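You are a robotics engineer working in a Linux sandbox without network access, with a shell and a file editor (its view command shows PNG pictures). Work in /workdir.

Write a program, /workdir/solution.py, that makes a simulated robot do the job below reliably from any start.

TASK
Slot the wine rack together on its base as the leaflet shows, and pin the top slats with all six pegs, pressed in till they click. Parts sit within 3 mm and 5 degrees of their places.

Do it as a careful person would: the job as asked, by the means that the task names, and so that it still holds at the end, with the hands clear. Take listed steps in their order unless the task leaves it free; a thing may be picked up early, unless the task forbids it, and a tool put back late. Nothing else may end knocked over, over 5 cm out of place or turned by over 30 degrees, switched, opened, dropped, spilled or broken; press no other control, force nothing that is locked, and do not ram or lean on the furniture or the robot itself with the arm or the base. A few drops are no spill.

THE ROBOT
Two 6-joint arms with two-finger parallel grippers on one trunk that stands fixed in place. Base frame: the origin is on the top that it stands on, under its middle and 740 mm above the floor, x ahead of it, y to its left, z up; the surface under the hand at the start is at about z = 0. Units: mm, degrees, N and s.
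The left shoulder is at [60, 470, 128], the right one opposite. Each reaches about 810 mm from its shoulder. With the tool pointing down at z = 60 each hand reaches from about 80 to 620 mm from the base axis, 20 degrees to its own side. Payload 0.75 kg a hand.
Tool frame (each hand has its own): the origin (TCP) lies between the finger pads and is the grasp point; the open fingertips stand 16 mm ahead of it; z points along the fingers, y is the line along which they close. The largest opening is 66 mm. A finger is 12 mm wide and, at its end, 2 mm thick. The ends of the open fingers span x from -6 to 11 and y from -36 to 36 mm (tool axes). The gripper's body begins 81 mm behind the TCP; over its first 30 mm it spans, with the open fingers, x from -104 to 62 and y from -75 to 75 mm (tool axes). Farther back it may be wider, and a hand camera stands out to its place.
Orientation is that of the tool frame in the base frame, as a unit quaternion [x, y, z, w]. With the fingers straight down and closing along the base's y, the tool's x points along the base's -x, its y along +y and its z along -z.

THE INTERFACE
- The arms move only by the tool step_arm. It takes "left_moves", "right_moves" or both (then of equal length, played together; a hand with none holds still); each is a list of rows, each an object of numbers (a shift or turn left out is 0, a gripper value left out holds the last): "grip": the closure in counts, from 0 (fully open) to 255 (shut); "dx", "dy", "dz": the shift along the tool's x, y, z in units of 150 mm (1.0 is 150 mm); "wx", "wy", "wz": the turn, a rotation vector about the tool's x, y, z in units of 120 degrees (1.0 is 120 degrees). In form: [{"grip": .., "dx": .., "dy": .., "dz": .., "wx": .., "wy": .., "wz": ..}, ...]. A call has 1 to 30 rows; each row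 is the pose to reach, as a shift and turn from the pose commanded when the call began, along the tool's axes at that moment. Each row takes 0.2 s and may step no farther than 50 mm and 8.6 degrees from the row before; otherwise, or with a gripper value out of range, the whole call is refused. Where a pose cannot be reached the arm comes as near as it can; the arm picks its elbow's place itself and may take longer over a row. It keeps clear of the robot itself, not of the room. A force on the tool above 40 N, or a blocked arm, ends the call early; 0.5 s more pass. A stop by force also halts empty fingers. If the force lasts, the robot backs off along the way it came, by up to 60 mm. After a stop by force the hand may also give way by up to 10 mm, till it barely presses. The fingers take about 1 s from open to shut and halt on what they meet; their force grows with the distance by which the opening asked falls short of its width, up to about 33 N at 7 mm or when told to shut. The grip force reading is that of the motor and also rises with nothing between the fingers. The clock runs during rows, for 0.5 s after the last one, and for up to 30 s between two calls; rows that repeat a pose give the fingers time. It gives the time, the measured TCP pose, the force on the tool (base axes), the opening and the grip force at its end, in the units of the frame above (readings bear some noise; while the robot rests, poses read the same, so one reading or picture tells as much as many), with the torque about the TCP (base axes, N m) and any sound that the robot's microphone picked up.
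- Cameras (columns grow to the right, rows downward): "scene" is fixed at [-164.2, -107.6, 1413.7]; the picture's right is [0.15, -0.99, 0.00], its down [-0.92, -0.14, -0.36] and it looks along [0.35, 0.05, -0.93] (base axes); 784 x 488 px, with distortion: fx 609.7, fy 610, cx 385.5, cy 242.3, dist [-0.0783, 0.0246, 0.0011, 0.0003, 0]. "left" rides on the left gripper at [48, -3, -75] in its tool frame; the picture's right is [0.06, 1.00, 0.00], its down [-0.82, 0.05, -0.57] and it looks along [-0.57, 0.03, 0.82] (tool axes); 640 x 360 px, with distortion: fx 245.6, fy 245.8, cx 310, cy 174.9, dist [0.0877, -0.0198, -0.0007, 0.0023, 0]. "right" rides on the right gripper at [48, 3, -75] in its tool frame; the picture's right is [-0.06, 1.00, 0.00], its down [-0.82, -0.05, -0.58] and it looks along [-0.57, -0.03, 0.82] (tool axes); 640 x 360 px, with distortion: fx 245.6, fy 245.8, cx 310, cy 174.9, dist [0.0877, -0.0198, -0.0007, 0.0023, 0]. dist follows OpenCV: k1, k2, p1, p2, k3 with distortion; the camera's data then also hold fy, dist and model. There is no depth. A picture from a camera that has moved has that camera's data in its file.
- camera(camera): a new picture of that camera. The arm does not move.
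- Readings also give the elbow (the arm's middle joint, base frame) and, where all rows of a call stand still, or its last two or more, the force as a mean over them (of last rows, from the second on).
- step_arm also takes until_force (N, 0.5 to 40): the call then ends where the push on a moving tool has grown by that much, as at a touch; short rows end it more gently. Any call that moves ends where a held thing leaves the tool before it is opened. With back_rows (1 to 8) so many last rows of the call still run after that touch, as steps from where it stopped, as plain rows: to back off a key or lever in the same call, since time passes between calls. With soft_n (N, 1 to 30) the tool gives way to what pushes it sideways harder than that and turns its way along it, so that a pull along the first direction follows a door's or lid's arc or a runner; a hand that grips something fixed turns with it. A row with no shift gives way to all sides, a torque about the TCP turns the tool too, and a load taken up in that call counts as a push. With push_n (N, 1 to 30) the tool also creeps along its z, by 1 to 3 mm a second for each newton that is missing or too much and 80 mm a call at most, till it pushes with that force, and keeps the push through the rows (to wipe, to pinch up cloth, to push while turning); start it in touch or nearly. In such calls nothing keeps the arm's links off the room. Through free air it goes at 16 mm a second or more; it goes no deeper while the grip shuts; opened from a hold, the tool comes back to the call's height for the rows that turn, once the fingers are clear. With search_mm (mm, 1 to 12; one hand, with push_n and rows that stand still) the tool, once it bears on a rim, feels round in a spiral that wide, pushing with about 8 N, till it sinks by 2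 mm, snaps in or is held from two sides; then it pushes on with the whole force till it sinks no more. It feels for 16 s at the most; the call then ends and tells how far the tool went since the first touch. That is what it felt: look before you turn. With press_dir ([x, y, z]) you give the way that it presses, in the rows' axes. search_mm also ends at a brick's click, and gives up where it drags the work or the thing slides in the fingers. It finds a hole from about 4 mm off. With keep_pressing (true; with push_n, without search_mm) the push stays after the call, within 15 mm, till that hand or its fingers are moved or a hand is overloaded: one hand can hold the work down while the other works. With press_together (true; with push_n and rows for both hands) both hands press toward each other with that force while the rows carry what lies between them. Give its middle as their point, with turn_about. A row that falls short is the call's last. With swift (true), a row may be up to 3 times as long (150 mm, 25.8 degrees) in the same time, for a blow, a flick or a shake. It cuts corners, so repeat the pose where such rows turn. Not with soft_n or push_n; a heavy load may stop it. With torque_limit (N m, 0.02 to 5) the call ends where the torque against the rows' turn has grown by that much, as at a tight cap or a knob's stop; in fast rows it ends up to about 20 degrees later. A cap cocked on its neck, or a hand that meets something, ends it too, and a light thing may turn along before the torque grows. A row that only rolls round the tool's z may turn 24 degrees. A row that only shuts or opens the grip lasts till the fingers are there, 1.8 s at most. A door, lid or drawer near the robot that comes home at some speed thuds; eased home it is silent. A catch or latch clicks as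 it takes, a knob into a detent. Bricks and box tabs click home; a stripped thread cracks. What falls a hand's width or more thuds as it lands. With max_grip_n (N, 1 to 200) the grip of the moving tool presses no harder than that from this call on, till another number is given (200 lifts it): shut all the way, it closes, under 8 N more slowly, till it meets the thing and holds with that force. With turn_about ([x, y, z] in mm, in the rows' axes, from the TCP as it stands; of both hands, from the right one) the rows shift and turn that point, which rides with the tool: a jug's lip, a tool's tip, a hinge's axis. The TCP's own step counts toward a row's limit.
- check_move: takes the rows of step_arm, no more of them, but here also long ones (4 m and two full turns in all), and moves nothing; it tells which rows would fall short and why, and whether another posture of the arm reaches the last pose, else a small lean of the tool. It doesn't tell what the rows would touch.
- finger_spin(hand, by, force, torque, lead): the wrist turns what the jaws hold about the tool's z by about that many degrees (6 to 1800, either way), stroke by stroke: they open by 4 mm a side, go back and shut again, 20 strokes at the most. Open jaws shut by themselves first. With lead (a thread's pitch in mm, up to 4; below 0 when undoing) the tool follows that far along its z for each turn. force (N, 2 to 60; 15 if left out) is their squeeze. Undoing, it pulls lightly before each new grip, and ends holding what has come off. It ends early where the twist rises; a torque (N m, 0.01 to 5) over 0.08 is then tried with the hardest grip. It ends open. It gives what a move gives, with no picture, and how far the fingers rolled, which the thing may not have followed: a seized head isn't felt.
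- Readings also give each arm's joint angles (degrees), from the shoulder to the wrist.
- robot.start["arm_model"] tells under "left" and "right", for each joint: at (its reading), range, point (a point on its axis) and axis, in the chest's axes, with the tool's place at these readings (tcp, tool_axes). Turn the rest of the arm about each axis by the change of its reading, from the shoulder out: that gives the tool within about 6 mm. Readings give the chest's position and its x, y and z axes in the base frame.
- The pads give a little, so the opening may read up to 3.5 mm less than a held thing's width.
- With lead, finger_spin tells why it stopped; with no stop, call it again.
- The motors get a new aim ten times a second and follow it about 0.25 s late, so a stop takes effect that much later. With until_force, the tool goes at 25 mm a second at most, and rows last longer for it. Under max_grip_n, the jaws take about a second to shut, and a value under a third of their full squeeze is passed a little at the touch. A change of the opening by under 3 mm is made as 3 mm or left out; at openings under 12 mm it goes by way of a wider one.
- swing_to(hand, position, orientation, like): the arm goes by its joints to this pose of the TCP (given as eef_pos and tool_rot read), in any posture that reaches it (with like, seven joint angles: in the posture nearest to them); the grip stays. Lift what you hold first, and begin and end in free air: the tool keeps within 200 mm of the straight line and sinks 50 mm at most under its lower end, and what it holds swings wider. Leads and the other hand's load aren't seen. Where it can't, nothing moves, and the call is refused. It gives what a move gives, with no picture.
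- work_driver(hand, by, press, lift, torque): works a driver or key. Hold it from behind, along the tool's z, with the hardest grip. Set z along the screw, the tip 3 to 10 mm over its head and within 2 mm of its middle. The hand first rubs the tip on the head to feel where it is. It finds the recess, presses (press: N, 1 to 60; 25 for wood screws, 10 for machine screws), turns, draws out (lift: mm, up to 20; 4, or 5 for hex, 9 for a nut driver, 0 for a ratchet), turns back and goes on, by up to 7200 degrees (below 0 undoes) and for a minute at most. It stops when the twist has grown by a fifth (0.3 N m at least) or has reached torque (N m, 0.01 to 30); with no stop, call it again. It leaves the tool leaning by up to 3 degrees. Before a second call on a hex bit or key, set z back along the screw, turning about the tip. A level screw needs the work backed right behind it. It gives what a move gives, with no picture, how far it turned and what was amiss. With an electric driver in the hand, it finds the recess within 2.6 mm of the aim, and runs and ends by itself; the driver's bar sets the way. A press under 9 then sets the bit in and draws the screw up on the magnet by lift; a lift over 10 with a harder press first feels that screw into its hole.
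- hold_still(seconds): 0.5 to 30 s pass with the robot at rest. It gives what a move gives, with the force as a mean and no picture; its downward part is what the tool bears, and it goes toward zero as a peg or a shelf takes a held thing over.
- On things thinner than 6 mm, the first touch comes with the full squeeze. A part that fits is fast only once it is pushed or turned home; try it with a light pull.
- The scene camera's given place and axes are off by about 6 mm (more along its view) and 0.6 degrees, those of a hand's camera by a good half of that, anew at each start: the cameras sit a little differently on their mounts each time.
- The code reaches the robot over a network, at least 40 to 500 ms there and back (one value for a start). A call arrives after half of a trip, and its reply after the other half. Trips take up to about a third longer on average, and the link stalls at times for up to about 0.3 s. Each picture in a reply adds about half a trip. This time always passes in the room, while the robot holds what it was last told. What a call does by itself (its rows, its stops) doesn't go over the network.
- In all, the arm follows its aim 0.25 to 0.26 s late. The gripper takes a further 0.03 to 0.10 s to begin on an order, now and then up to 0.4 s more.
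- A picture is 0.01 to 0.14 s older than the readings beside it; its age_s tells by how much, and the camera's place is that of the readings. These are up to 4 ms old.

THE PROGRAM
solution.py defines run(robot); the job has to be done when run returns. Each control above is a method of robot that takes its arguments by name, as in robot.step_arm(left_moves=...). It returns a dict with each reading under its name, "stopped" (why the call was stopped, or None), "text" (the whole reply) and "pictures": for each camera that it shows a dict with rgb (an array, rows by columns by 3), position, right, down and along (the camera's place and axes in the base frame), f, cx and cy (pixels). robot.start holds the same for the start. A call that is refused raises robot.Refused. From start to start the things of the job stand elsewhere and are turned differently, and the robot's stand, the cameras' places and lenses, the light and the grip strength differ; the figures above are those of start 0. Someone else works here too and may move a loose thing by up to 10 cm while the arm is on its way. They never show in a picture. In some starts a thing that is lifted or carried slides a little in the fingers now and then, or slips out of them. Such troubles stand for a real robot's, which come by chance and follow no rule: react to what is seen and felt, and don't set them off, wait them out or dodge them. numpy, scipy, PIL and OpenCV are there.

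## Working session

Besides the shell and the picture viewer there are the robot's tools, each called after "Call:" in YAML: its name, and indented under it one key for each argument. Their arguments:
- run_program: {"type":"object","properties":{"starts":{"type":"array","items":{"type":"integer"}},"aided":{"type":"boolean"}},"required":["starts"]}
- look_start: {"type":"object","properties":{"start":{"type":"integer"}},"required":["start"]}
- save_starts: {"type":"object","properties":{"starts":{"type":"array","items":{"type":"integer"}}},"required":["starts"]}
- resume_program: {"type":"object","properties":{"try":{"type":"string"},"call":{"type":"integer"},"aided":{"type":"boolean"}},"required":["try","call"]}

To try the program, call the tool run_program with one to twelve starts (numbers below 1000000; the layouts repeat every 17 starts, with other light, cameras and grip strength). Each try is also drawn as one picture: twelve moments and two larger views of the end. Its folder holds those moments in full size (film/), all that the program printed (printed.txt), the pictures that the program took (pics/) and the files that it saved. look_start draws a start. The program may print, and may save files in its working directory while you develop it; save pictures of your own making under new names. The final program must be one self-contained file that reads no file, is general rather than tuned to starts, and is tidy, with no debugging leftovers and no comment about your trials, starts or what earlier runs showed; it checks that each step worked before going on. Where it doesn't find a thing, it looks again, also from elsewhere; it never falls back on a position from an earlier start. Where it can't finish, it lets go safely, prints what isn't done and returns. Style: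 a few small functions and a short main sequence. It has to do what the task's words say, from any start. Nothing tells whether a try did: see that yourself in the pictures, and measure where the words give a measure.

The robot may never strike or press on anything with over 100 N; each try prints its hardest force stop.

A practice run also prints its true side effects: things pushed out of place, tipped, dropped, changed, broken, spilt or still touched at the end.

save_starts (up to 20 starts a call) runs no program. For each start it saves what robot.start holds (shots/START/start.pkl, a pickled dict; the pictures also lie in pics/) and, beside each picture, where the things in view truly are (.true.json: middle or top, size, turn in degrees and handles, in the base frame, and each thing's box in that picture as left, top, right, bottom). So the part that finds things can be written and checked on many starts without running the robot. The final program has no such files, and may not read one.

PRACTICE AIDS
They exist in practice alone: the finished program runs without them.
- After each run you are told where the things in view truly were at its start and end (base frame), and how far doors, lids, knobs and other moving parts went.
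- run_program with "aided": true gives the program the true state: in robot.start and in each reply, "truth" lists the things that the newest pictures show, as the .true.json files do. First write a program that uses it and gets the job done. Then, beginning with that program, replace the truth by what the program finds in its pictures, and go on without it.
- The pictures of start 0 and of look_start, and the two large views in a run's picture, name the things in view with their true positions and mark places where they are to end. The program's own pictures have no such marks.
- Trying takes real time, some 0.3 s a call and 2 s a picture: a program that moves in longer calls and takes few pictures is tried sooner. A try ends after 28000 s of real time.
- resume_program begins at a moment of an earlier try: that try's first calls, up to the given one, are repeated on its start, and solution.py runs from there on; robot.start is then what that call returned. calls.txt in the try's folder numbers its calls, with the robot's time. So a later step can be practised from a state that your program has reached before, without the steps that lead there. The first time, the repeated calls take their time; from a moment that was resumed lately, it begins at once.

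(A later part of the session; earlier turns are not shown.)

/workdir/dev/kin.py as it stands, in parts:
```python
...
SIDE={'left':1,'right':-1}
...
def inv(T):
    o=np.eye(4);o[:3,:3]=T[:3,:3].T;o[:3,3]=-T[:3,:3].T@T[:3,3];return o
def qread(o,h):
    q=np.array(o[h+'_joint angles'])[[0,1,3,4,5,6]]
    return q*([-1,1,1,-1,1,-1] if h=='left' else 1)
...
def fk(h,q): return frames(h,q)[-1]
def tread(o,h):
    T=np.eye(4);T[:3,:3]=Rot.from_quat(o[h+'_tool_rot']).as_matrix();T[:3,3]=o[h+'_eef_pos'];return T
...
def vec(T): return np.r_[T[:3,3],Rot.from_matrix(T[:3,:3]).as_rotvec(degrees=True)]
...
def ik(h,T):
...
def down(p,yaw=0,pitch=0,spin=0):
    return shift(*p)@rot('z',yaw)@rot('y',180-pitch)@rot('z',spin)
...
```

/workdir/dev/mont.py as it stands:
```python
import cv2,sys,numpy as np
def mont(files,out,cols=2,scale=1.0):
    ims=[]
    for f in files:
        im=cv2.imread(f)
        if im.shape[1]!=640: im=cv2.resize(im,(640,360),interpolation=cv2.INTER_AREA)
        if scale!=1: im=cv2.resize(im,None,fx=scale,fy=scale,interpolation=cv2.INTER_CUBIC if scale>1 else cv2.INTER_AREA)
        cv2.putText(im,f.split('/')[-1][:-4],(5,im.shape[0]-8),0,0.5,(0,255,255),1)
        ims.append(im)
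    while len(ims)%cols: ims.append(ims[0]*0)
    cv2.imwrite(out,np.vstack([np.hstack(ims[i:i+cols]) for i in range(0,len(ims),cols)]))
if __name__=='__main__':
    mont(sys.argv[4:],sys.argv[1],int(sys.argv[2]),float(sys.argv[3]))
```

View /workdir/v/m.png

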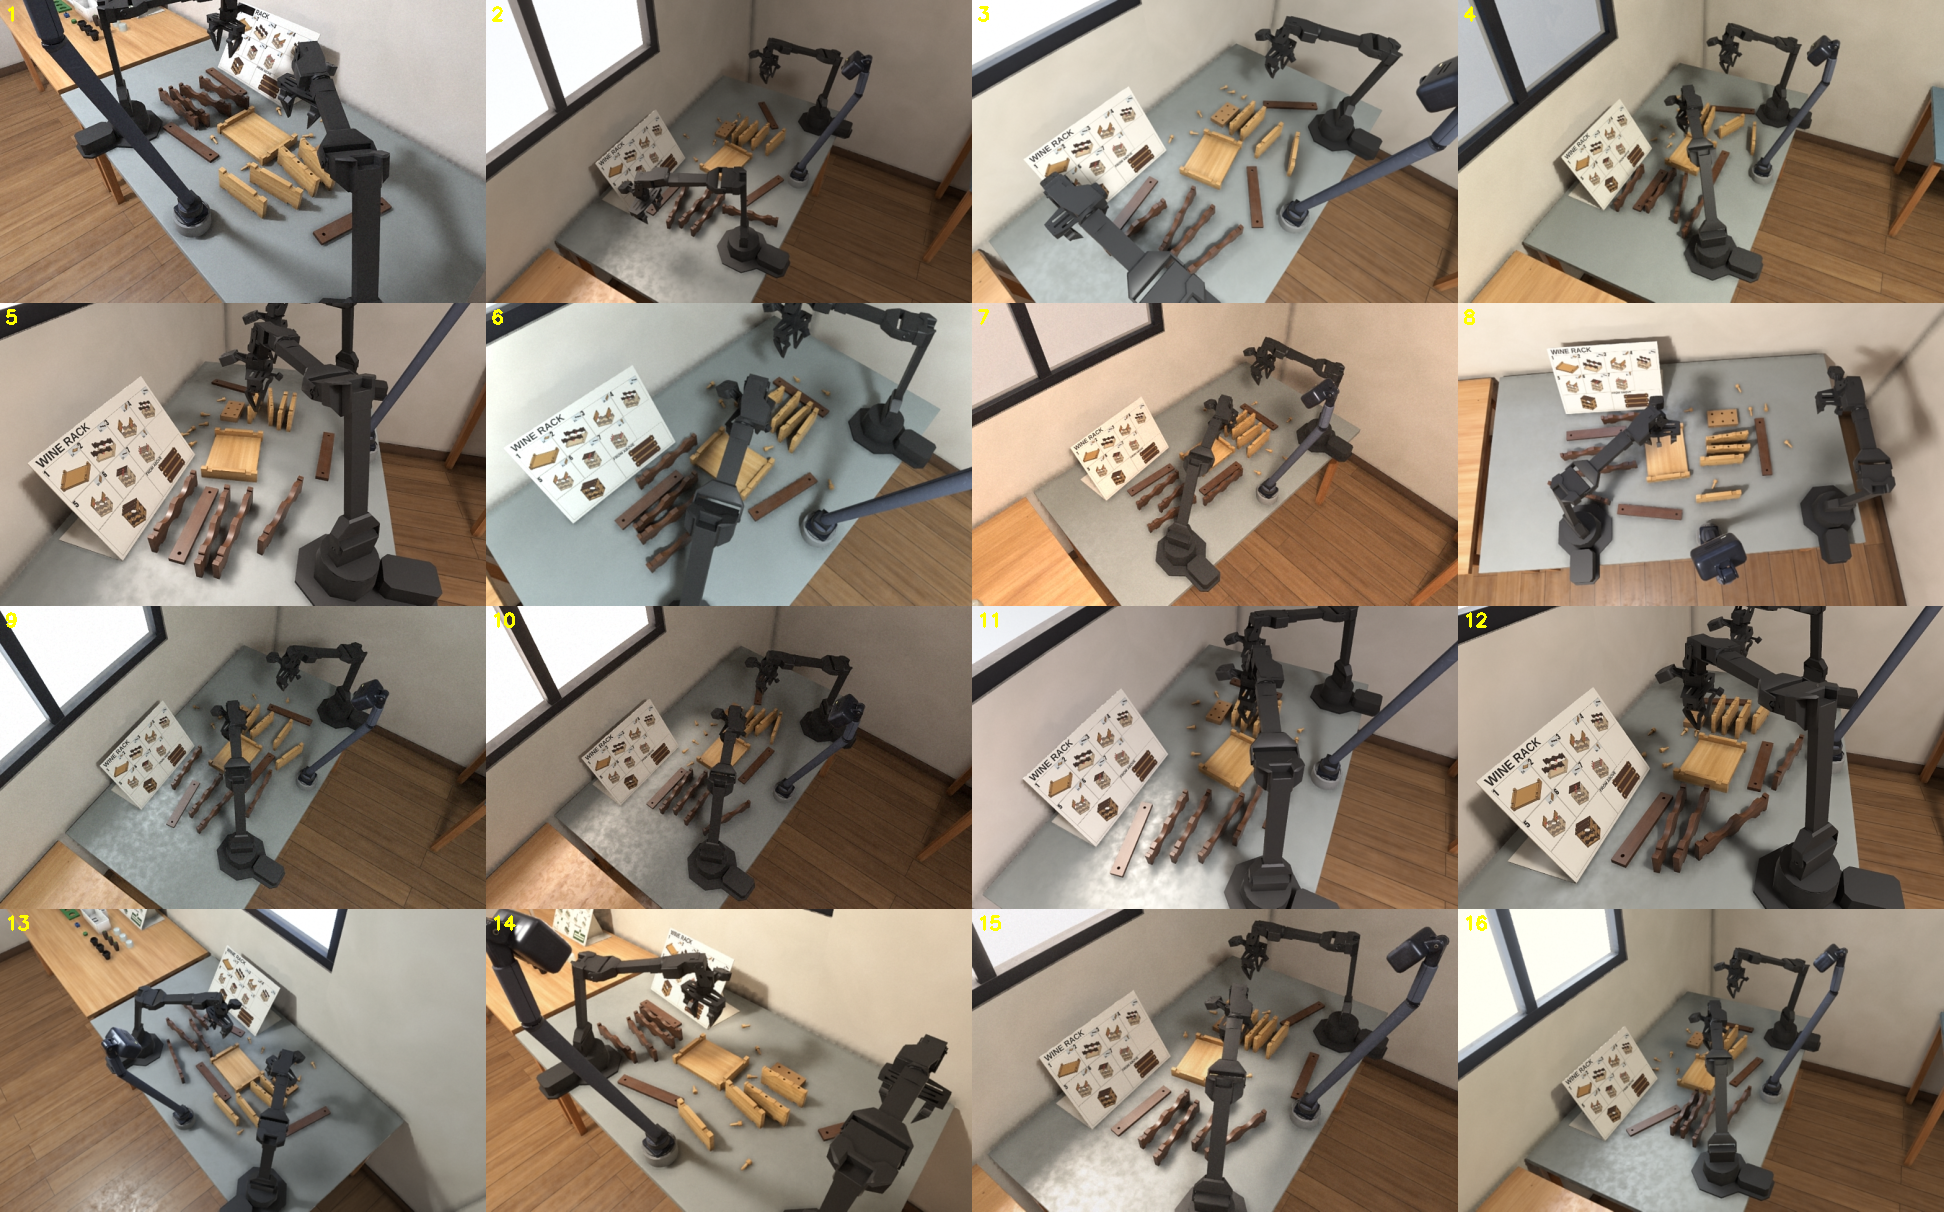

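```bash
mkdir -p /workdir/src && cd /workdir && cat > src/a_math.py <<'E'
"""Builds the wine rack: rails, notched boards, rails, drilled boards, slats, pegs.

All lengths are in mm and all angles in degrees. Poses are 4 x 4 matrices in the base frame.
"""
import cv2
import numpy as np
from scipy.spatial import ConvexHull
from scipy.spatial.transform import Rotation

cv2.setNumThreads(1)


class Trouble(Exception):
    """A step did not work out."""


# ---------------------------------------------------------------- poses

def shift(x=0.0, y=0.0, z=0.0):
    T = np.zeros(np.broadcast(x, y, z).shape + (4, 4)) + np.eye(4)
    T[..., 0, 3], T[..., 1, 3], T[..., 2, 3] = x, y, z
    return T


def turn(axis, degrees):
    a = np.radians(degrees)
    i, j = {'x': (1, 2), 'y': (2, 0), 'z': (0, 1)}[axis]
    T = np.zeros(np.shape(a) + (4, 4)) + np.eye(4)
    T[..., i, i] = T[..., j, j] = np.cos(a)
    T[..., j, i], T[..., i, j] = np.sin(a), -np.sin(a)
    return T


def inverse(T):
    out = np.zeros_like(T) + np.eye(4)
    out[..., :3, :3] = np.swapaxes(T[..., :3, :3], -1, -2)
    out[..., :3, 3:] = -out[..., :3, :3] @ T[..., :3, 3:]
    return out


def apply(T, points):
    return points @ T[:3, :3].T + T[:3, 3]


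def twist(v):
    """The pose for a shift and a rotation vector."""
    T = shift(*v[:3])
    T[:3, :3] = Rotation.from_rotvec(v[3:], degrees=True).as_matrix()
    return T


def untwist(T):
    return np.concatenate([T[..., :3, 3], Rotation.from_matrix(T[..., :3, :3]).as_rotvec(degrees=True)], -1)


def carry_over(T):
    """Maps a small twist in the parent's axes to the same motion in the axes of T."""
    R = T[:3, :3].T
    return np.block([[R, np.radians(R @ np.cross(np.eye(3), T[:3, 3]).T)], [np.zeros((3, 3)), R]])


def norm(v):
    return np.sqrt((v * v).sum(-1))


def unit(v):
    return v / (norm(v)[..., None] + 1e-12)


def pointing(x, y, z, heading=0.0, lean=0.0, spin=0.0):
    """A tool pose with the fingers down, leaning towards a heading."""
    return shift(x, y, z) @ turn('z', heading) @ turn('y', 180 - np.asarray(lean)) @ turn('z', spin)


def combinations(*ranges):
    return [a.ravel() for a in np.meshgrid(*ranges, indexing='ij')]


E
cat > dev/exp_survey.py <<'E'
import sys; sys.path.insert(0,'/workdir/dev')
from kin import *
import pickle
SURVEY=[(300,210,310,-50,5,0),(360,290,300,-90,20,0),(440,230,290,-10,25,0),(340,340,310,0,3,0),(190,250,310,0,-3,0),(230,220,290,-140,10,0),(310,420,310,-90,0,0),(330,450,300,70,5,0),(400,300,280,-25,15,180)]
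def run(robot):
    log=[];Q={}
    def go(tg,grip=None):
        n=1
        for h,q in tg.items():
            P=[fk(h,Q[h]+(q-Q[h])*i/20) for i in range(21)]
            d=np.array([vec(inv(a)@b) for a,b in zip(P,P[1:])])
            n=max(n,int(np.ceil(20*max(np.linalg.norm(d[:,:3],axis=1).max()/40,np.linalg.norm(d[:,3:],axis=1).max()/7.5))))
        S={h:Q[h].copy() for h in tg};idx=list(range(1,n+1))+[n]
        for k in range(0,len(idx),20):
            rows={}
            for h,q in tg.items():
                rows[h+'_moves']=[]
                for i in idx[k:k+20]:
                    a=S[h]+(q-S[h])*i/n;v=vec(inv(fk(h,Q[h]))@fk(h,a))
                    r=dict(zip(['dx','dy','dz','wx','wy','wz'],map(float,[*(v[:3]/150),*(v[3:]/120)])))
                    if grip and h in grip: r['grip']=grip[h]
                    rows[h+'_moves'].append(r)
                Q[h]=a
            o=robot.step_arm(**rows)
        return o
    def snap(o,cams):
        pics={}
        for c in cams:
            r=robot.camera(camera=c);pics[c]=r['pictures'][c]
        log.append(dict(o=o,aim={h:Q[h].copy() for h in Q},pics=pics,truth=r.get('truth')))
    s=dict(robot.start);log.append(dict(o={k:v for k,v in s.items() if k!='pictures'},pics=s['pictures'],truth=s.get('truth')))
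    for h in SIDE:
        A=shift(0,0,60)@tread(robot.start,h);Q[h]=ik(h,A)[0]
        o=robot.swing_to(hand=h,position=list(map(float,A[:3,3])),orientation=list(map(float,Rot.from_matrix(A[:3,:3]).as_quat())))
    for k,(x,y,z,yaw,pitch,spin) in enumerate(SURVEY):
        o=go({h:ik(h,down([x,g*y,z],g*yaw,pitch,spin-8*g*(spin>0)))[0] for h,g in SIDE.items()})
        snap(o,['left','right']+['scene']*(k in(4,7)))
    if abs(robot.start['left_eef_pos'][0]-345.2)<1 and abs(robot.start['left_eef_pos'][1]-80)<1:
        go({h:ik(h,down([300,g*250,300],-50*g,10))[0] for h,g in SIDE.items()})
        for k,yaw in enumerate([0,45,90,135,180,180,90]):
            o=go({'left':ik('left',down([330,70,260],-90,85))[0],'right':ik('right',down([330,-190,210],yaw,0))[0]},grip={'right':200*(k>4)})
            snap(o,['left','scene'])
    pickle.dump(log,open('log.pkl','wb'))
E
python3 - <<'E'
import sys; sys.path.insert(0,'/workdir/dev')
from exp_survey import *
np.set_printoptions(precision=0,suppress=True)
for x,y,z,yaw,pitch,spin in SURVEY:
    print([ik(h,down([x,g*y,z],g*yaw,pitch,spin-8*g*(spin>0)))[:1] for h,g in SIDE.items()])
print(ik('left',down([330,70,260],-90,85)),[ik('right',down([330,-190,210],yaw,0))[0] for yaw in (0,90,180)])
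E
```

```text
[[array([-47.,  -2.,  77.,  -0., 100.,   3.])], [array([ 47.,  -2.,  77.,   0., 100.,  -3.])]]
[[array([-20.,  -7.,  86., -19.,  93.,  67.])], [array([ 20.,  -7.,  86.,  19.,  93., -67.])]]
[[array([-37.,   3.,  78.,  11.,  77., -28.])], [array([ 37.,   3.,  78., -11.,  77.,  28.])]]
[[array([-26., -10.,  85.,   1., 102., -25.])], [array([ 26., -10.,  85.,  -1., 102.,  25.])]]
[[array([-57., -17.,  92.,  -3., 106., -58.])], [array([ 57., -17.,  92.,   3., 106.,  58.])]]
[[array([-49., -10.,  90., -10., 100.,  89.])], [array([ 49., -10.,  90.,  10., 100., -89.])]]
[[array([-11., -18.,  93.,  -0., 105.,  79.])], [array([ 11., -18.,  93.,   0., 105., -79.])]]
[[array([ -8., -16.,  93.,   5., 102., -77.])], [array([  8., -16.,  93.,  -5., 102.,  77.])]]
[[array([-27.,  -5.,  88.,   0.,  83., 170.])], [array([  27.,   -5.,   88.,   -0.,   83., -170.])]]
[array([ -37.,    3.,  116., -105.,   56.,  122.]), array([-37.,   3., 116.,  75., -56., -58.])] [array([46.,  6., 86., -0., 88., 46.]), array([ 46.,   6.,  86.,   0.,  88., -44.]), array([  46.,    6.,   86.,    0.,   88., -134.])]
```

```bash
cd /workdir && cp dev/exp_survey.py solution.py
```

```text
(no output)
```

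Call:
run_program:
  starts: [0,2,3,4,5,7,8,10]
  aided: true

```text
start 0: the program ran to its end; ended at 82 s after 57 calls; force stops 0; side effects: none; picture: runs/006_start0/film.png
truly, at the start (base frame, mm): wine rack base middle [357.0, 8.0, 18.0], turned -86.0 degrees; scalloped rail middle [87.0, 217.0, 28.0], turned -75.0 degrees; scalloped rail middle [368.0, 327.0, 28.0], turned -91.0 degrees; notched side board middle [322.0, -264.0, 38.0], turned -90.0 degrees; notched side board middle [276.0, -294.0, 38.0], turned -86.0 degrees; scalloped rail middle [280.0, 294.0, 28.0], turned -76.0 degrees; scalloped rail middle [513.0, 163.0, 28.0], turned -98.0 degrees; drilled side board middle [363.0, -217.0, 38.0], turned -95.0 degrees; drilled side board middle [405.0, -255.0, 38.0], turned -90.0 degrees; top slat middle [191.0, 18.0, 6.0], turned -90.0 degrees; top slat middle [441.0, 270.0, 6.0], turned -94.0 degrees; top slat middle [94.0, -207.0, 6.0], turned 88.0 degrees; oak peg middle [512.0, -119.0, 6.0], turned -18.0 degrees; oak peg middle [580.0, -183.0, 6.0], turned -70.0 degrees; oak peg middle [612.0, -237.0, 6.0], turned 11.0 degrees; oak peg middle [605.0, -115.0, 6.0], turned -37.0 degrees
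truly, at the end (base frame, mm): wine rack base middle [357.0, 8.0, 18.0], turned -86.0 degrees; scalloped rail middle [87.0, 217.0, 28.0], turned -75.0 degrees; scalloped rail middle [368.0, 327.0, 28.0], turned -91.0 degrees; notched side board middle [322.0, -264.0, 38.0], turned -90.0 degrees; notched side board middle [276.0, -294.0, 38.0], turned -86.0 degrees; scalloped rail middle [280.0, 294.0, 28.0], turned -76.0 degrees; scalloped rail middle [513.0, 163.0, 28.0], turned -98.0 degrees; drilled side board middle [363.0, -217.0, 38.0], turned -95.0 degrees; drilled side board middle [405.0, -255.0, 38.0], turned -90.0 degrees; top slat middle [191.0, 18.0, 6.0], turned -90.0 degrees; top slat middle [441.0, 270.0, 6.0], turned -94.0 degrees; top slat middle [94.0, -207.0, 6.0], turned 88.0 degrees; oak peg middle [512.0, -119.0, 6.0], turned -18.0 degrees; oak peg middle [580.0, -183.0, 6.0], turned -70.0 degrees; oak peg middle [612.0, -237.0, 6.0], turned 11.0 degrees; oak peg middle [605.0, -115.0, 6.0], turned -37.0 degrees

start 2: the program ran to its end; ended at 49 s after 33 calls; force stops 0; side effects: none; picture: runs/006_start2/film.png
truly, at the start (base frame, mm): wine rack base middle [360.0, 68.0, 18.0], turned -98.0 degrees; scalloped rail middle [104.0, 320.0, 28.0], turned -168.0 degrees; scalloped rail middle [270.0, 395.0, 28.0], turned -94.0 degrees; notched side board middle [193.0, -167.0, 38.0], turned -99.0 degrees; notched side board middle [281.0, -167.0, 38.0], turned -95.0 degrees; scalloped rail middle [337.0, 386.0, 28.0], turned -94.0 degrees; scalloped rail middle [418.0, 417.0, 28.0], turned 104.0 degrees; drilled side board middle [347.0, -156.0, 38.0], turned -97.0 degrees; drilled side board middle [400.0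, -160.0, 38.0], turned -90.0 degrees; top slat middle [121.0, 142.0, 6.0], turned -111.0 degrees; top slat middle [502.0, 390.0, 6.0], turned -93.0 degrees; top slat middle [337.0, -394.0, 6.0], turned 133.0 degrees; oak peg middle [480.0, -307.0, 6.0], turned 78.0 degrees; oak peg middle [557.0, -211.0, 6.0], turned 95.0 degrees; oak peg middle [491.0, -32.0, 6.0], turned 160.0 degrees; oak peg middle [513.0, 122.0, 6.0], turned 25.0 degrees
truly, at the end (base frame, mm): wine rack base middle [360.0, 68.0, 18.0], turned -98.0 degrees; scalloped rail middle [104.0, 320.0, 28.0], turned -168.0 degrees; scalloped rail middle [270.0, 395.0, 28.0], turned -94.0 degrees; notched side board middle [193.0, -167.0, 38.0], turned -99.0 degrees; notched side board middle [281.0, -167.0, 38.0], turned -95.0 degrees; scalloped rail middle [337.0, 386.0, 28.0], turned -94.0 degrees; scalloped rail middle [418.0, 417.0, 28.0], turned 104.0 degrees; drilled side board middle [347.0, -156.0, 38.0], turned -97.0 degrees; drilled side board middle [400.0, -160.0, 38.0], turned -90.0 degrees; top slat middle [121.0, 142.0, 6.0], turned -111.0 degrees; top slat middle [502.0, 390.0, 6.0], turned -93.0 degrees; top slat middle [337.0, -394.0, 6.0], turned 133.0 degrees; oak peg middle [480.0, -307.0, 6.0], turned 78.0 degrees; oak peg middle [557.0, -211.0, 6.0], turned 95.0 degrees; oak peg middle [513.0, 122.0, 6.0], turned 25.0 degrees; oak peg middle [476.0, -239.0, 6.0], turned 5.0 degrees

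start 3: the program ran to its end; ended at 36 s after 33 calls; force stops 0; side effects: none; picture: runs/006_start3/film.png
truly, at the start (base frame, mm): wine rack base middle [382.0, -26.0, 18.0], turned 103.0 degrees; scalloped rail middle [237.0, 272.0, 28.0], turned -90.0 degrees; scalloped rail middle [304.0, 253.0, 28.0], turned 106.0 degrees; notched side board middle [132.0, -228.0, 38.0], turned -69.0 degrees; notched side board middle [244.0, -227.0, 38.0], turned -93.0 degrees; scalloped rail middle [142.0, 269.0, 28.0], turned -102.0 degrees; scalloped rail middle [398.0, 361.0, 28.0], turned -96.0 degrees; drilled side board middle [345.0, -260.0, 38.0], turned -90.0 degrees; drilled side board middle [400.0, -260.0, 38.0], turned -90.0 degrees; top slat middle [158.0, 4.0, 6.0], turned 129.0 degrees; top slat middle [479.0, 309.0, 6.0], turned -81.0 degrees; top slat middle [287.0, -491.0, 6.0], turned -144.0 degrees; oak peg middle [554.0, -390.0, 6.0], turned -27.0 degrees; oak peg middle [601.0, -392.0, 6.0], turned -2.0 degrees; oak peg middle [581.0, 4.0, 6.0], turned 50.0 degrees; oak peg middle [525.0, -84.0, 6.0], turned -90.0 degrees
truly, at the end (base frame, mm): wine rack base middle [382.0, -26.0, 18.0], turned 103.0 degrees; scalloped rail middle [237.0, 272.0, 28.0], turned -90.0 degrees; scalloped rail middle [304.0, 253.0, 28.0], turned 106.0 degrees; notched side board middle [132.0, -228.0, 38.0], turned -69.0 degrees; notched side board middle [244.0, -227.0, 38.0], turned -93.0 degrees; scalloped rail middle [142.0, 269.0, 28.0], turned -102.0 degrees; scalloped rail middle [398.0, 361.0, 28.0], turned -96.0 degrees; drilled side board middle [345.0, -260.0, 38.0], turned -90.0 degrees; drilled side board middle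 [400.0, -260.0, 38.0], turned -90.0 degrees; top slat middle [158.0, 4.0, 6.0], turned 129.0 degrees; top slat middle [479.0, 309.0, 6.0], turned -81.0 degrees; top slat middle [287.0, -491.0, 6.0], turned -144.0 degrees; oak peg middle [554.0, -390.0, 6.0], turned -27.0 degrees; oak peg middle [601.0, -392.0, 6.0], turned -2.0 degrees; oak peg middle [581.0, 4.0, 6.0], turned 50.0 degrees; oak peg middle [525.0, -84.0, 6.0], turned -90.0 degrees

start 4: the program crashed; ended at 0 s after 0 calls; force stops 0; side effects: none; picture: runs/006_start4/film.png
truly, at the start (base frame, mm): wine rack base middle [357.0, 5.0, 18.0], turned -94.0 degrees; scalloped rail middle [188.0, 327.0, 28.0], turned -92.0 degrees; scalloped rail middle [514.0, 320.0, 28.0], turned 92.0 degrees; notched side board middle [107.0, -198.0, 38.0], turned -75.0 degrees; notched side board middle [237.0, -240.0, 38.0], turned -117.0 degrees; scalloped rail middle [283.0, 277.0, 28.0], turned -76.0 degrees; scalloped rail middle [380.0, 274.0, 28.0], turned -93.0 degrees; drilled side board middle [357.0, -229.0, 38.0], turned -83.0 degrees; drilled side board middle [403.0, -244.0, 38.0], turned -88.0 degrees; top slat middle [207.0, 44.0, 6.0], turned -89.0 degrees; top slat middle [432.0, 281.0, 6.0], turned -91.0 degrees; top slat middle [293.0, -410.0, 6.0], turned -164.0 degrees; oak peg middle [554.0, -274.0, 6.0], turned 83.0 degrees; oak peg middle [617.0, -398.0, 6.0], turned -47.0 degrees; oak peg middle [578.0, -126.0, 6.0], turned -121.0 degrees; oak peg middle [578.0, -16.0, 6.0], turned -19.0 degrees
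truly, at the end (base frame, mm): wine rack base middle [357.0, 5.0, 18.0], turned -94.0 degrees; scalloped rail middle [188.0, 327.0, 28.0], turned -92.0 degrees; scalloped rail middle [514.0, 320.0, 28.0], turned 92.0 degrees; notched side board middle [107.0, -198.0, 38.0], turned -75.0 degrees; notched side board middle [237.0, -240.0, 38.0], turned -117.0 degrees; scalloped rail middle [283.0, 277.0, 28.0], turned -76.0 degrees; scalloped rail middle [380.0, 274.0, 28.0], turned -93.0 degrees; drilled side board middle [357.0, -229.0, 38.0], turned -83.0 degrees; drilled side board middle [403.0, -244.0, 38.0], turned -88.0 degrees; top slat middle [207.0, 44.0, 6.0], turned -89.0 degrees; top slat middle [432.0, 281.0, 6.0], turned -91.0 degrees; top slat middle [293.0, -410.0, 6.0], turned -164.0 degrees; oak peg middle [554.0, -274.0, 6.0], turned 83.0 degrees; oak peg middle [617.0, -398.0, 6.0], turned -47.0 degrees; oak peg middle [578.0, -126.0, 6.0], turned -121.0 degrees; oak peg middle [578.0, -16.0, 6.0], turned -19.0 degrees
Traceback (most recent call last):
  File "solution.py", line 33, in run
    A=shift(0,0,60)@tread(robot.start,h);Q[h]=ik(h,A)[0]
                                              ~~~~~~~^^^
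IndexError: list index out of range

start 5: the program ran to its end; ended at 39 s after 33 calls; force stops 0; side effects: none; picture: runs/006_start5/film.png
truly, at the start (base frame, mm): wine rack base middle [407.0, 116.0, 18.0], turned 96.0 degrees; scalloped rail middle [217.0, 340.0, 28.0], turned -106.0 degrees; scalloped rail middle [322.0, 421.0, 28.0], turned -95.0 degrees; notched side board middle [254.0, -159.0, 38.0], turned -90.0 degrees; notched side board middle [290.0, -160.0, 38.0], turned -90.0 degrees; scalloped rail middle [492.0, 395.0, 28.0], turned 87.0 degrees; scalloped rail middle [373.0, 428.0, 28.0], turned -89.0 degrees; drilled side board middle [340.0, -179.0, 38.0], turned -78.0 degrees; drilled side board middle [399.0, -175.0, 38.0], turned -94.0 degrees; top slat middle [114.0, 35.0, 6.0], turned -93.0 degrees; top slat middle [432.0, 407.0, 6.0], turned -91.0 degrees; top slat middle [529.0, -366.0, 6.0], turned -17.0 degrees; oak peg middle [586.0, -105.0, 6.0], turned -101.0 degrees; oak peg middle [569.0, -37.0, 6.0], turned -46.0 degrees; oak peg middle [613.0, 44.0, 6.0], turned 172.0 degrees; oak peg middle [563.0, 87.0, 6.0], turned -51.0 degrees
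truly, at the end (base frame, mm): wine rack base middle [407.0, 116.0, 18.0], turned 96.0 degrees; scalloped rail middle [217.0, 340.0, 28.0], turned -106.0 degrees; scalloped rail middle [322.0, 421.0, 28.0], turned -95.0 degrees; notched side board middle [254.0, -159.0, 38.0], turned -90.0 degrees; notched side board middle [290.0, -160.0, 38.0], turned -90.0 degrees; scalloped rail middle [492.0, 395.0, 28.0], turned 87.0 degrees; scalloped rail middle [373.0, 428.0, 28.0], turned -89.0 degrees; drilled side board middle [340.0, -179.0, 38.0], turned -78.0 degrees; drilled side board middle [399.0, -175.0, 38.0], turned -94.0 degrees; top slat middle [114.0, 35.0, 6.0], turned -93.0 degrees; top slat middle [432.0, 407.0, 6.0], turned -91.0 degrees; top slat middle [529.0, -366.0, 6.0], turned -17.0 degrees; oak peg middle [569.0, -37.0, 6.0], turned -46.0 degrees; oak peg middle [613.0, 44.0, 6.0], turned 172.0 degrees; oak peg middle [563.0, 87.0, 6.0], turned -51.0 degrees; oak peg middle [601.0, 11.0, 6.0], turned 3.0 degrees

start 7: the program crashed; ended at 0 s after 0 calls; force stops 0; side effects: none; picture: runs/006_start7/film.png
truly, at the start (base frame, mm): wine rack base middle [371.0, 27.0, 18.0], turned -89.0 degrees; scalloped rail middle [217.0, 382.0, 28.0], turned -95.0 degrees; scalloped rail middle [290.0, 286.0, 28.0], turned -83.0 degrees; notched side board middle [226.0, -192.0, 38.0], turned -85.0 degrees; notched side board middle [294.0, -198.0, 38.0], turned -91.0 degrees; scalloped rail middle [360.0, 348.0, 28.0], turned 93.0 degrees; scalloped rail middle [166.0, 119.0, 28.0], turned 91.0 degrees; drilled side board middle [360.0, -225.0, 38.0], turned -88.0 degrees; drilled side board middle [404.0, -211.0, 38.0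], turned -86.0 degrees; top slat middle [220.0, 82.0, 6.0], turned -90.0 degrees; top slat middle [442.0, 328.0, 6.0], turned -93.0 degrees; top slat middle [376.0, -365.0, 6.0], turned -1.0 degrees; oak peg middle [176.0, -216.0, 6.0], turned 68.0 degrees; oak peg middle [122.0, -68.0, 6.0], turned -52.0 degrees; oak peg middle [464.0, -425.0, 6.0], turned 17.0 degrees; oak peg middle [242.0, -463.0, 6.0], turned 147.0 degrees
truly, at the end (base frame, mm): wine rack base middle [371.0, 27.0, 18.0], turned -89.0 degrees; scalloped rail middle [217.0, 382.0, 28.0], turned -95.0 degrees; scalloped rail middle [290.0, 286.0, 28.0], turned -83.0 degrees; notched side board middle [226.0, -192.0, 38.0], turned -85.0 degrees; notched side board middle [294.0, -198.0, 38.0], turned -91.0 degrees; scalloped rail middle [360.0, 348.0, 28.0], turned 93.0 degrees; scalloped rail middle [166.0, 119.0, 28.0], turned 91.0 degrees; drilled side board middle [360.0, -225.0, 38.0], turned -88.0 degrees; drilled side board middle [404.0, -211.0, 38.0], turned -86.0 degrees; top slat middle [220.0, 82.0, 6.0], turned -90.0 degrees; top slat middle [442.0, 328.0, 6.0], turned -93.0 degrees; top slat middle [376.0, -365.0, 6.0], turned -1.0 degrees; oak peg middle [176.0, -216.0, 6.0], turned 68.0 degrees; oak peg middle [122.0, -68.0, 6.0], turned -52.0 degrees; oak peg middle [464.0, -425.0, 6.0], turned 17.0 degrees; oak peg middle [242.0, -463.0, 6.0], turned 147.0 degrees
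Traceback (most recent call last):
  File "solution.py", line 33, in run
    A=shift(0,0,60)@tread(robot.start,h);Q[h]=ik(h,A)[0]
                                              ~~~~~~~^^^
IndexError: list index out of range

start 8: the program ran to its end; ended at 38 s after 33 calls; force stops 0; side effects: none; picture: runs/006_start8/film.png
truly, at the start (base frame, mm): wine rack base middle [350.0, 145.0, 18.0], turned 3.0 degrees; scalloped rail middle [205.0, 489.0, 28.0], turned -111.0 degrees; scalloped rail middle [294.0, 387.0, 28.0], turned -85.0 degrees; notched side board middle [147.0, -48.0, 38.0], turned -88.0 degrees; notched side board middle [292.0, -75.0, 38.0], turned -90.0 degrees; scalloped rail middle [516.0, 275.0, 28.0], turned 93.0 degrees; scalloped rail middle [376.0, 438.0, 28.0], turned -82.0 degrees; drilled side board middle [334.0, -105.0, 38.0], turned -92.0 degrees; drilled side board middle [383.0, -105.0, 38.0], turned -85.0 degrees; top slat middle [115.0, 220.0, 6.0], turned 80.0 degrees; top slat middle [462.0, 430.0, 6.0], turned -89.0 degrees; top slat middle [350.0, -255.0, 6.0], turned 0.0 degrees; oak peg middle [205.0, -39.0, 6.0], turned -152.0 degrees; oak peg middle [536.0, 40.0, 6.0], turned 154.0 degrees; oak peg middle [525.0, -292.0, 6.0], turned -64.0 degrees; oak peg middle [350.0, -362.0, 6.0], turned -81.0 degrees
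truly, at the end (base frame, mm): wine rack base middle [350.0, 145.0, 18.0], turned 3.0 degrees; scalloped rail middle [205.0, 489.0, 28.0], turned -111.0 degrees; scalloped rail middle [294.0, 387.0, 28.0], turned -85.0 degrees; notched side board middle [147.0, -48.0, 38.0], turned -88.0 degrees; notched side board middle [292.0, -75.0, 38.0], turned -90.0 degrees; scalloped rail middle [516.0, 275.0, 28.0], turned 93.0 degrees; scalloped rail middle [376.0, 438.0, 28.0], turned -82.0 degrees; drilled side board middle [334.0, -105.0, 38.0], turned -92.0 degrees; drilled side board middle [383.0, -105.0, 38.0], turned -85.0 degrees; top slat middle [115.0, 220.0, 6.0], turned 80.0 degrees; top slat middle [462.0, 430.0, 6.0], turned -89.0 degrees; top slat middle [350.0, -255.0, 6.0], turned 0.0 degrees; oak peg middle [205.0, -39.0, 6.0], turned -152.0 degrees; oak peg middle [536.0, 40.0, 6.0], turned 154.0 degrees; oak peg middle [525.0, -292.0, 6.0], turned -64.0 degrees; oak peg middle [350.0, -362.0, 6.0], turned -81.0 degrees

start 10: the program crashed; ended at 0 s after 0 calls; force stops 0; side effects: none; picture: runs/006_start10/film.png
truly, at the start (base frame, mm): wine rack base middle [360.0, -10.0, 18.0], turned -90.0 degrees; scalloped rail middle [134.0, 267.0, 28.0], turned 72.0 degrees; scalloped rail middle [276.0, 273.0, 28.0], turned -85.0 degrees; notched side board middle [229.0, -290.0, 38.0], turned -73.0 degrees; notched side board middle [291.0, -290.0, 38.0], turned -95.0 degrees; scalloped rail middle [344.0, 264.0, 28.0], turned -87.0 degrees; scalloped rail middle [402.0, 298.0, 28.0], turned -85.0 degrees; drilled side board middle [338.0, -249.0, 38.0], turned -91.0 degrees; drilled side board middle [383.0, -230.0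, 38.0], turned -84.0 degrees; top slat middle [192.0, -57.0, 6.0], turned -93.0 degrees; top slat middle [458.0, 304.0, 6.0], turned -90.0 degrees; top slat middle [471.0, -502.0, 6.0], turned 118.0 degrees; oak peg middle [516.0, -132.0, 6.0], turned -77.0 degrees; oak peg middle [527.0, 89.0, 6.0], turned -40.0 degrees; oak peg middle [519.0, 18.0, 6.0], turned -119.0 degrees; oak peg middle [457.0, 137.0, 6.0], turned 7.0 degrees
truly, at the end (base frame, mm): wine rack base middle [360.0, -10.0, 18.0], turned -90.0 degrees; scalloped rail middle [134.0, 267.0, 28.0], turned 72.0 degrees; scalloped rail middle [276.0, 273.0, 28.0], turned -85.0 degrees; notched side board middle [229.0, -290.0, 38.0], turned -73.0 degrees; notched side board middle [291.0, -290.0, 38.0], turned -95.0 degrees; scalloped rail middle [344.0, 264.0, 28.0], turned -87.0 degrees; scalloped rail middle [402.0, 298.0, 28.0], turned -85.0 degrees; drilled side board middle [338.0, -249.0, 38.0], turned -91.0 degrees; drilled side board middle [383.0, -230.0, 38.0], turned -84.0 degrees; top slat middle [192.0, -57.0, 6.0], turned -93.0 degrees; top slat middle [458.0, 304.0, 6.0], turned -90.0 degrees; top slat middle [471.0, -502.0, 6.0], turned 118.0 degrees; oak peg middle [516.0, -132.0, 6.0], turned -77.0 degrees; oak peg middle [527.0, 89.0, 6.0], turned -40.0 degrees; oak peg middle [519.0, 18.0, 6.0], turned -119.0 degrees; oak peg middle [457.0, 137.0, 6.0], turned 7.0 degrees
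Traceback (most recent call last):
  File "solution.py", line 33, in run
    A=shift(0,0,60)@tread(robot.start,h);Q[h]=ik(h,A)[0]
                                              ~~~~~~~^^^
IndexError: list index out of range
```

```bash
cd /workdir && python3 - <<'E'
import pickle,numpy as np,sys
sys.path.insert(0,'dev')
from kin import *
np.set_printoptions(precision=0,suppress=True)
for s in range(17):
    o=pickle.load(open(f'shots/{s}/start.pkl','rb'))
    print(s,*[f"{np.array(o[h+'_eef_pos'])} {qread(o,h)}" for h in SIDE])
print(o['pictures']['left']['position'],o['pictures']['left']['right'],o['left_tool_rot'])
E
ls runs/006_start0/pics/*left.png | tail -7 | xargs python3 dev/mont.py v/m.png 3 1
```

```text
0 [345.  80. 214.] [-54.  27.  54.  -0. 100. -54.] [ 382. -263.  216.] [33.  5. 86.  0. 90. 33.]
1 [384. 323. 257.] [-24.  -0.  85.  -0.  96. -24.] [350. -53. 214.] [ 55.  35.  41.   0. 105.  55.]
2 [389. 624. 201.] [25.  2. 92. -0. 88. 25.] [ 326. -318.  305.] [ 30.  -8.  84.   0. 104.  30.]
3 [396. 470. 251.] [-0. -4. 90.  0. 94.  0.] [ 335. -372.  255.] [ 20. -12.  98.   0.  95.  19.]
4 [353.  38. 213.] [-56.  41.  31.  -0. 110. -56.] [ 294. -298.  343.] [ 36.  -9.  77.  -0. 112.  36.]
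5 [335. 117. 216.] [-52.  18.  68.  -0.  95. -52.] [ 328. -134.  265.] [ 52.  16.  62.  -0. 103.  51.]
6 [290.   9. 215.] [-64.  38.  36.  -0. 107. -63.] [ 418. -332.  246.] [21.  5. 80.  0. 95. 21.]
7 [290.  14. 213.] [-63.  36.  39.  -0. 106. -63.] [ 351. -322.  303.] [ 27.  -4.  81.   0. 104.  27.]
8 [323. 147. 216.] [-51.  12.  77.  -0.  92. -51.] [ 396. -471.  214.] [-0. -4. 98.  0. 87. -0.]
9 [346.  78. 214.] [-54.  28.  53.  -0. 100. -54.] [ 269. -231.  320.] [ 49.  -5.  78.   0. 108.  49.]
10 [290.  19. 214.] [-63.  34.  43.  -0. 104. -63.] [ 312. -278.  291.] [ 37.  -7.  86.   0. 102.  37.]
11 [277.  86. 272.] [-60.  19.  55.  -0. 106. -60.] [ 369. -198.  216.] [41. 11. 79.  0. 91. 41.]
12 [375. 185. 215.] [-42.  13.  75.  -0.  92. -42.] [ 328. -133.  260.] [ 52.  16.  63.   0. 102.  51.]
13 [327. 136. 263.] [-51.  15.  63.  -0. 103. -51.] [ 366. -202.  215.] [41. 10. 80. -0. 91. 41.]
14 [325. 141. 238.] [-51.  13.  70.  -0.  97. -51.] [ 396. -470.  234.] [ 0. -4. 94. -0. 91.  0.]
15 [290.   8. 215.] [-64.  38.  35.  -0. 108. -63.] [ 445. -376.  217.] [14.  8. 83.  0. 90. 14.]
16 [290.   8. 214.] [-64.  38.  35.  -0. 108. -63.] [ 297. -294.  324.] [ 36.  -9.  82.   0. 108.  36.]
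[242.   3. 288.] [-0.  1.  0.] [0.001, 1.0, 0.007, -0.004]
```

View /workdir/v/m.png

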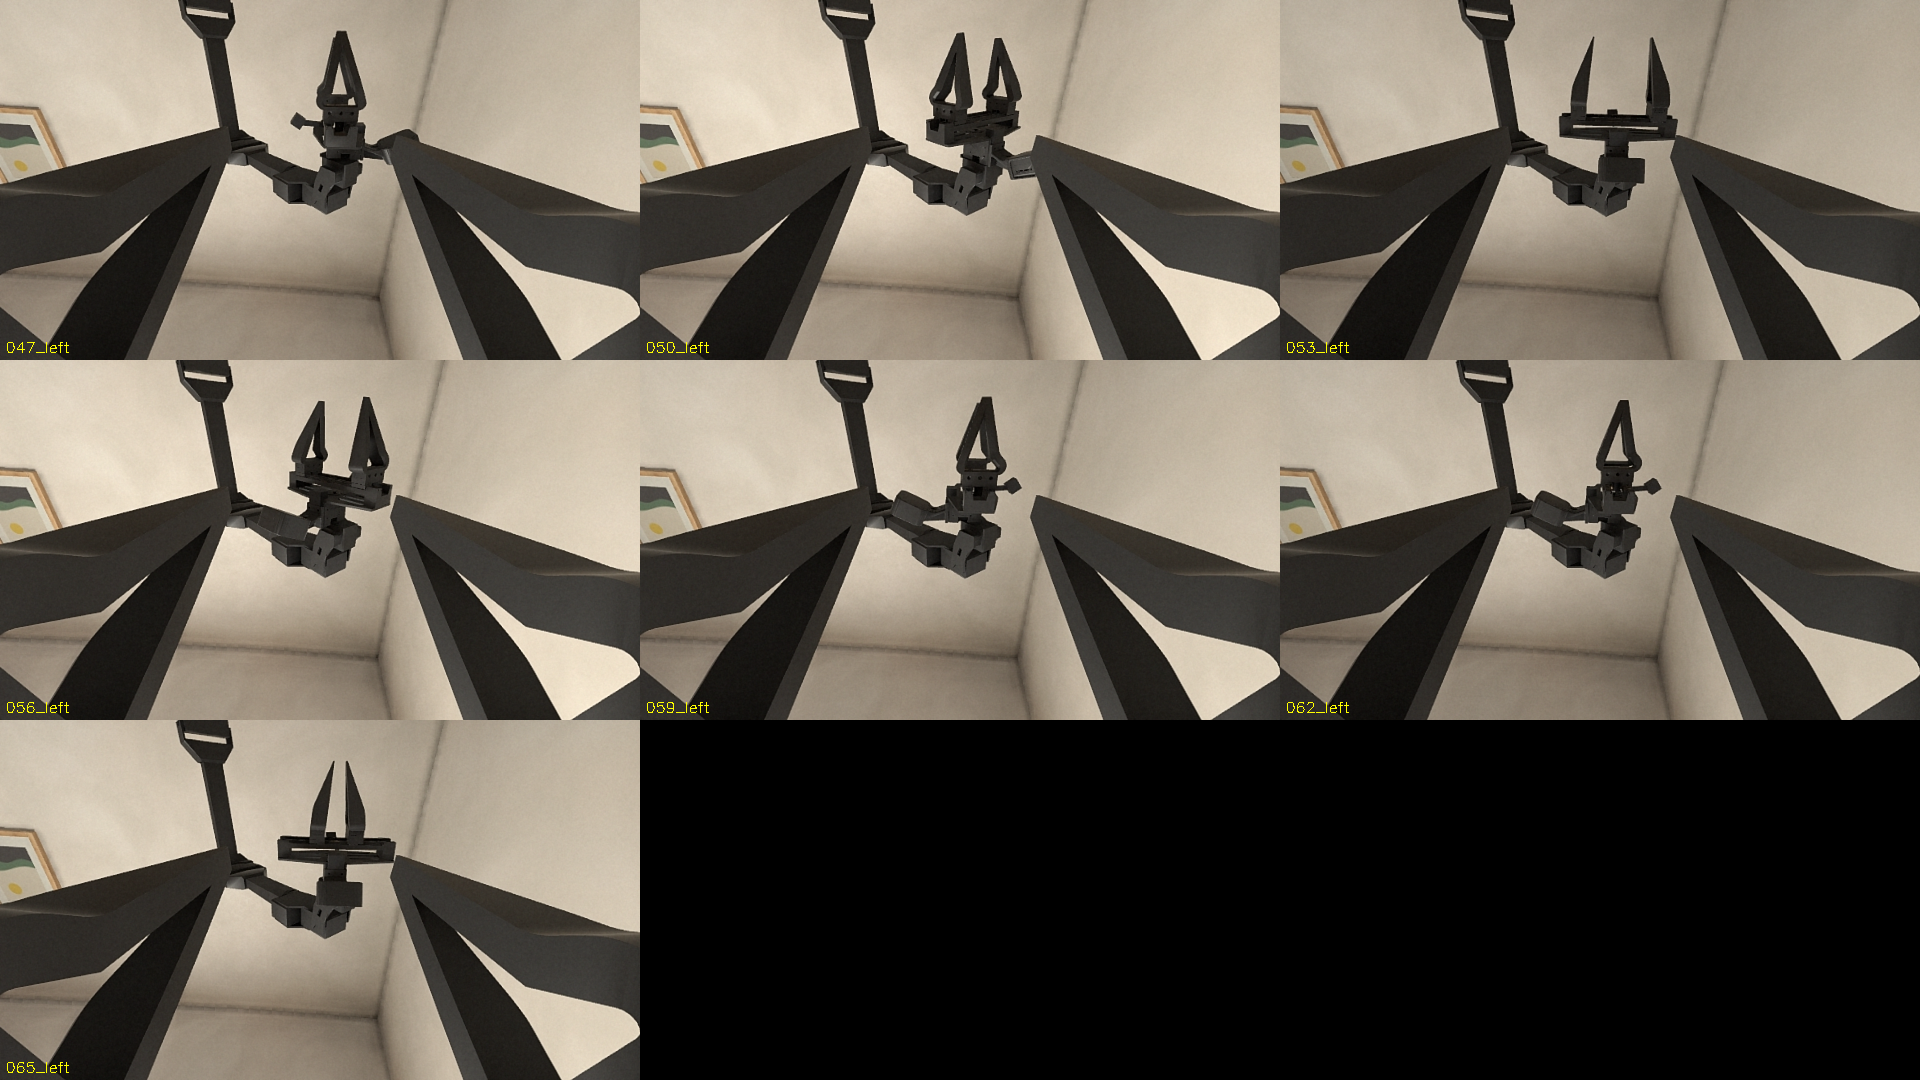

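```bash
cd /workdir && sed -i 's/A=shift(0,0,60)@tread(robot.start,h);Q/A=down([300,SIDE[h]*260,310],-40*SIDE[h],5);Q/' dev/exp_survey.py && sed -i 's/if abs(robot.start\[.left_eef_pos.\]\[0\]-345.2)<1 and/if False and/' dev/exp_survey.py && cp dev/exp_survey.py solution.py
```

```text
(no output)
```

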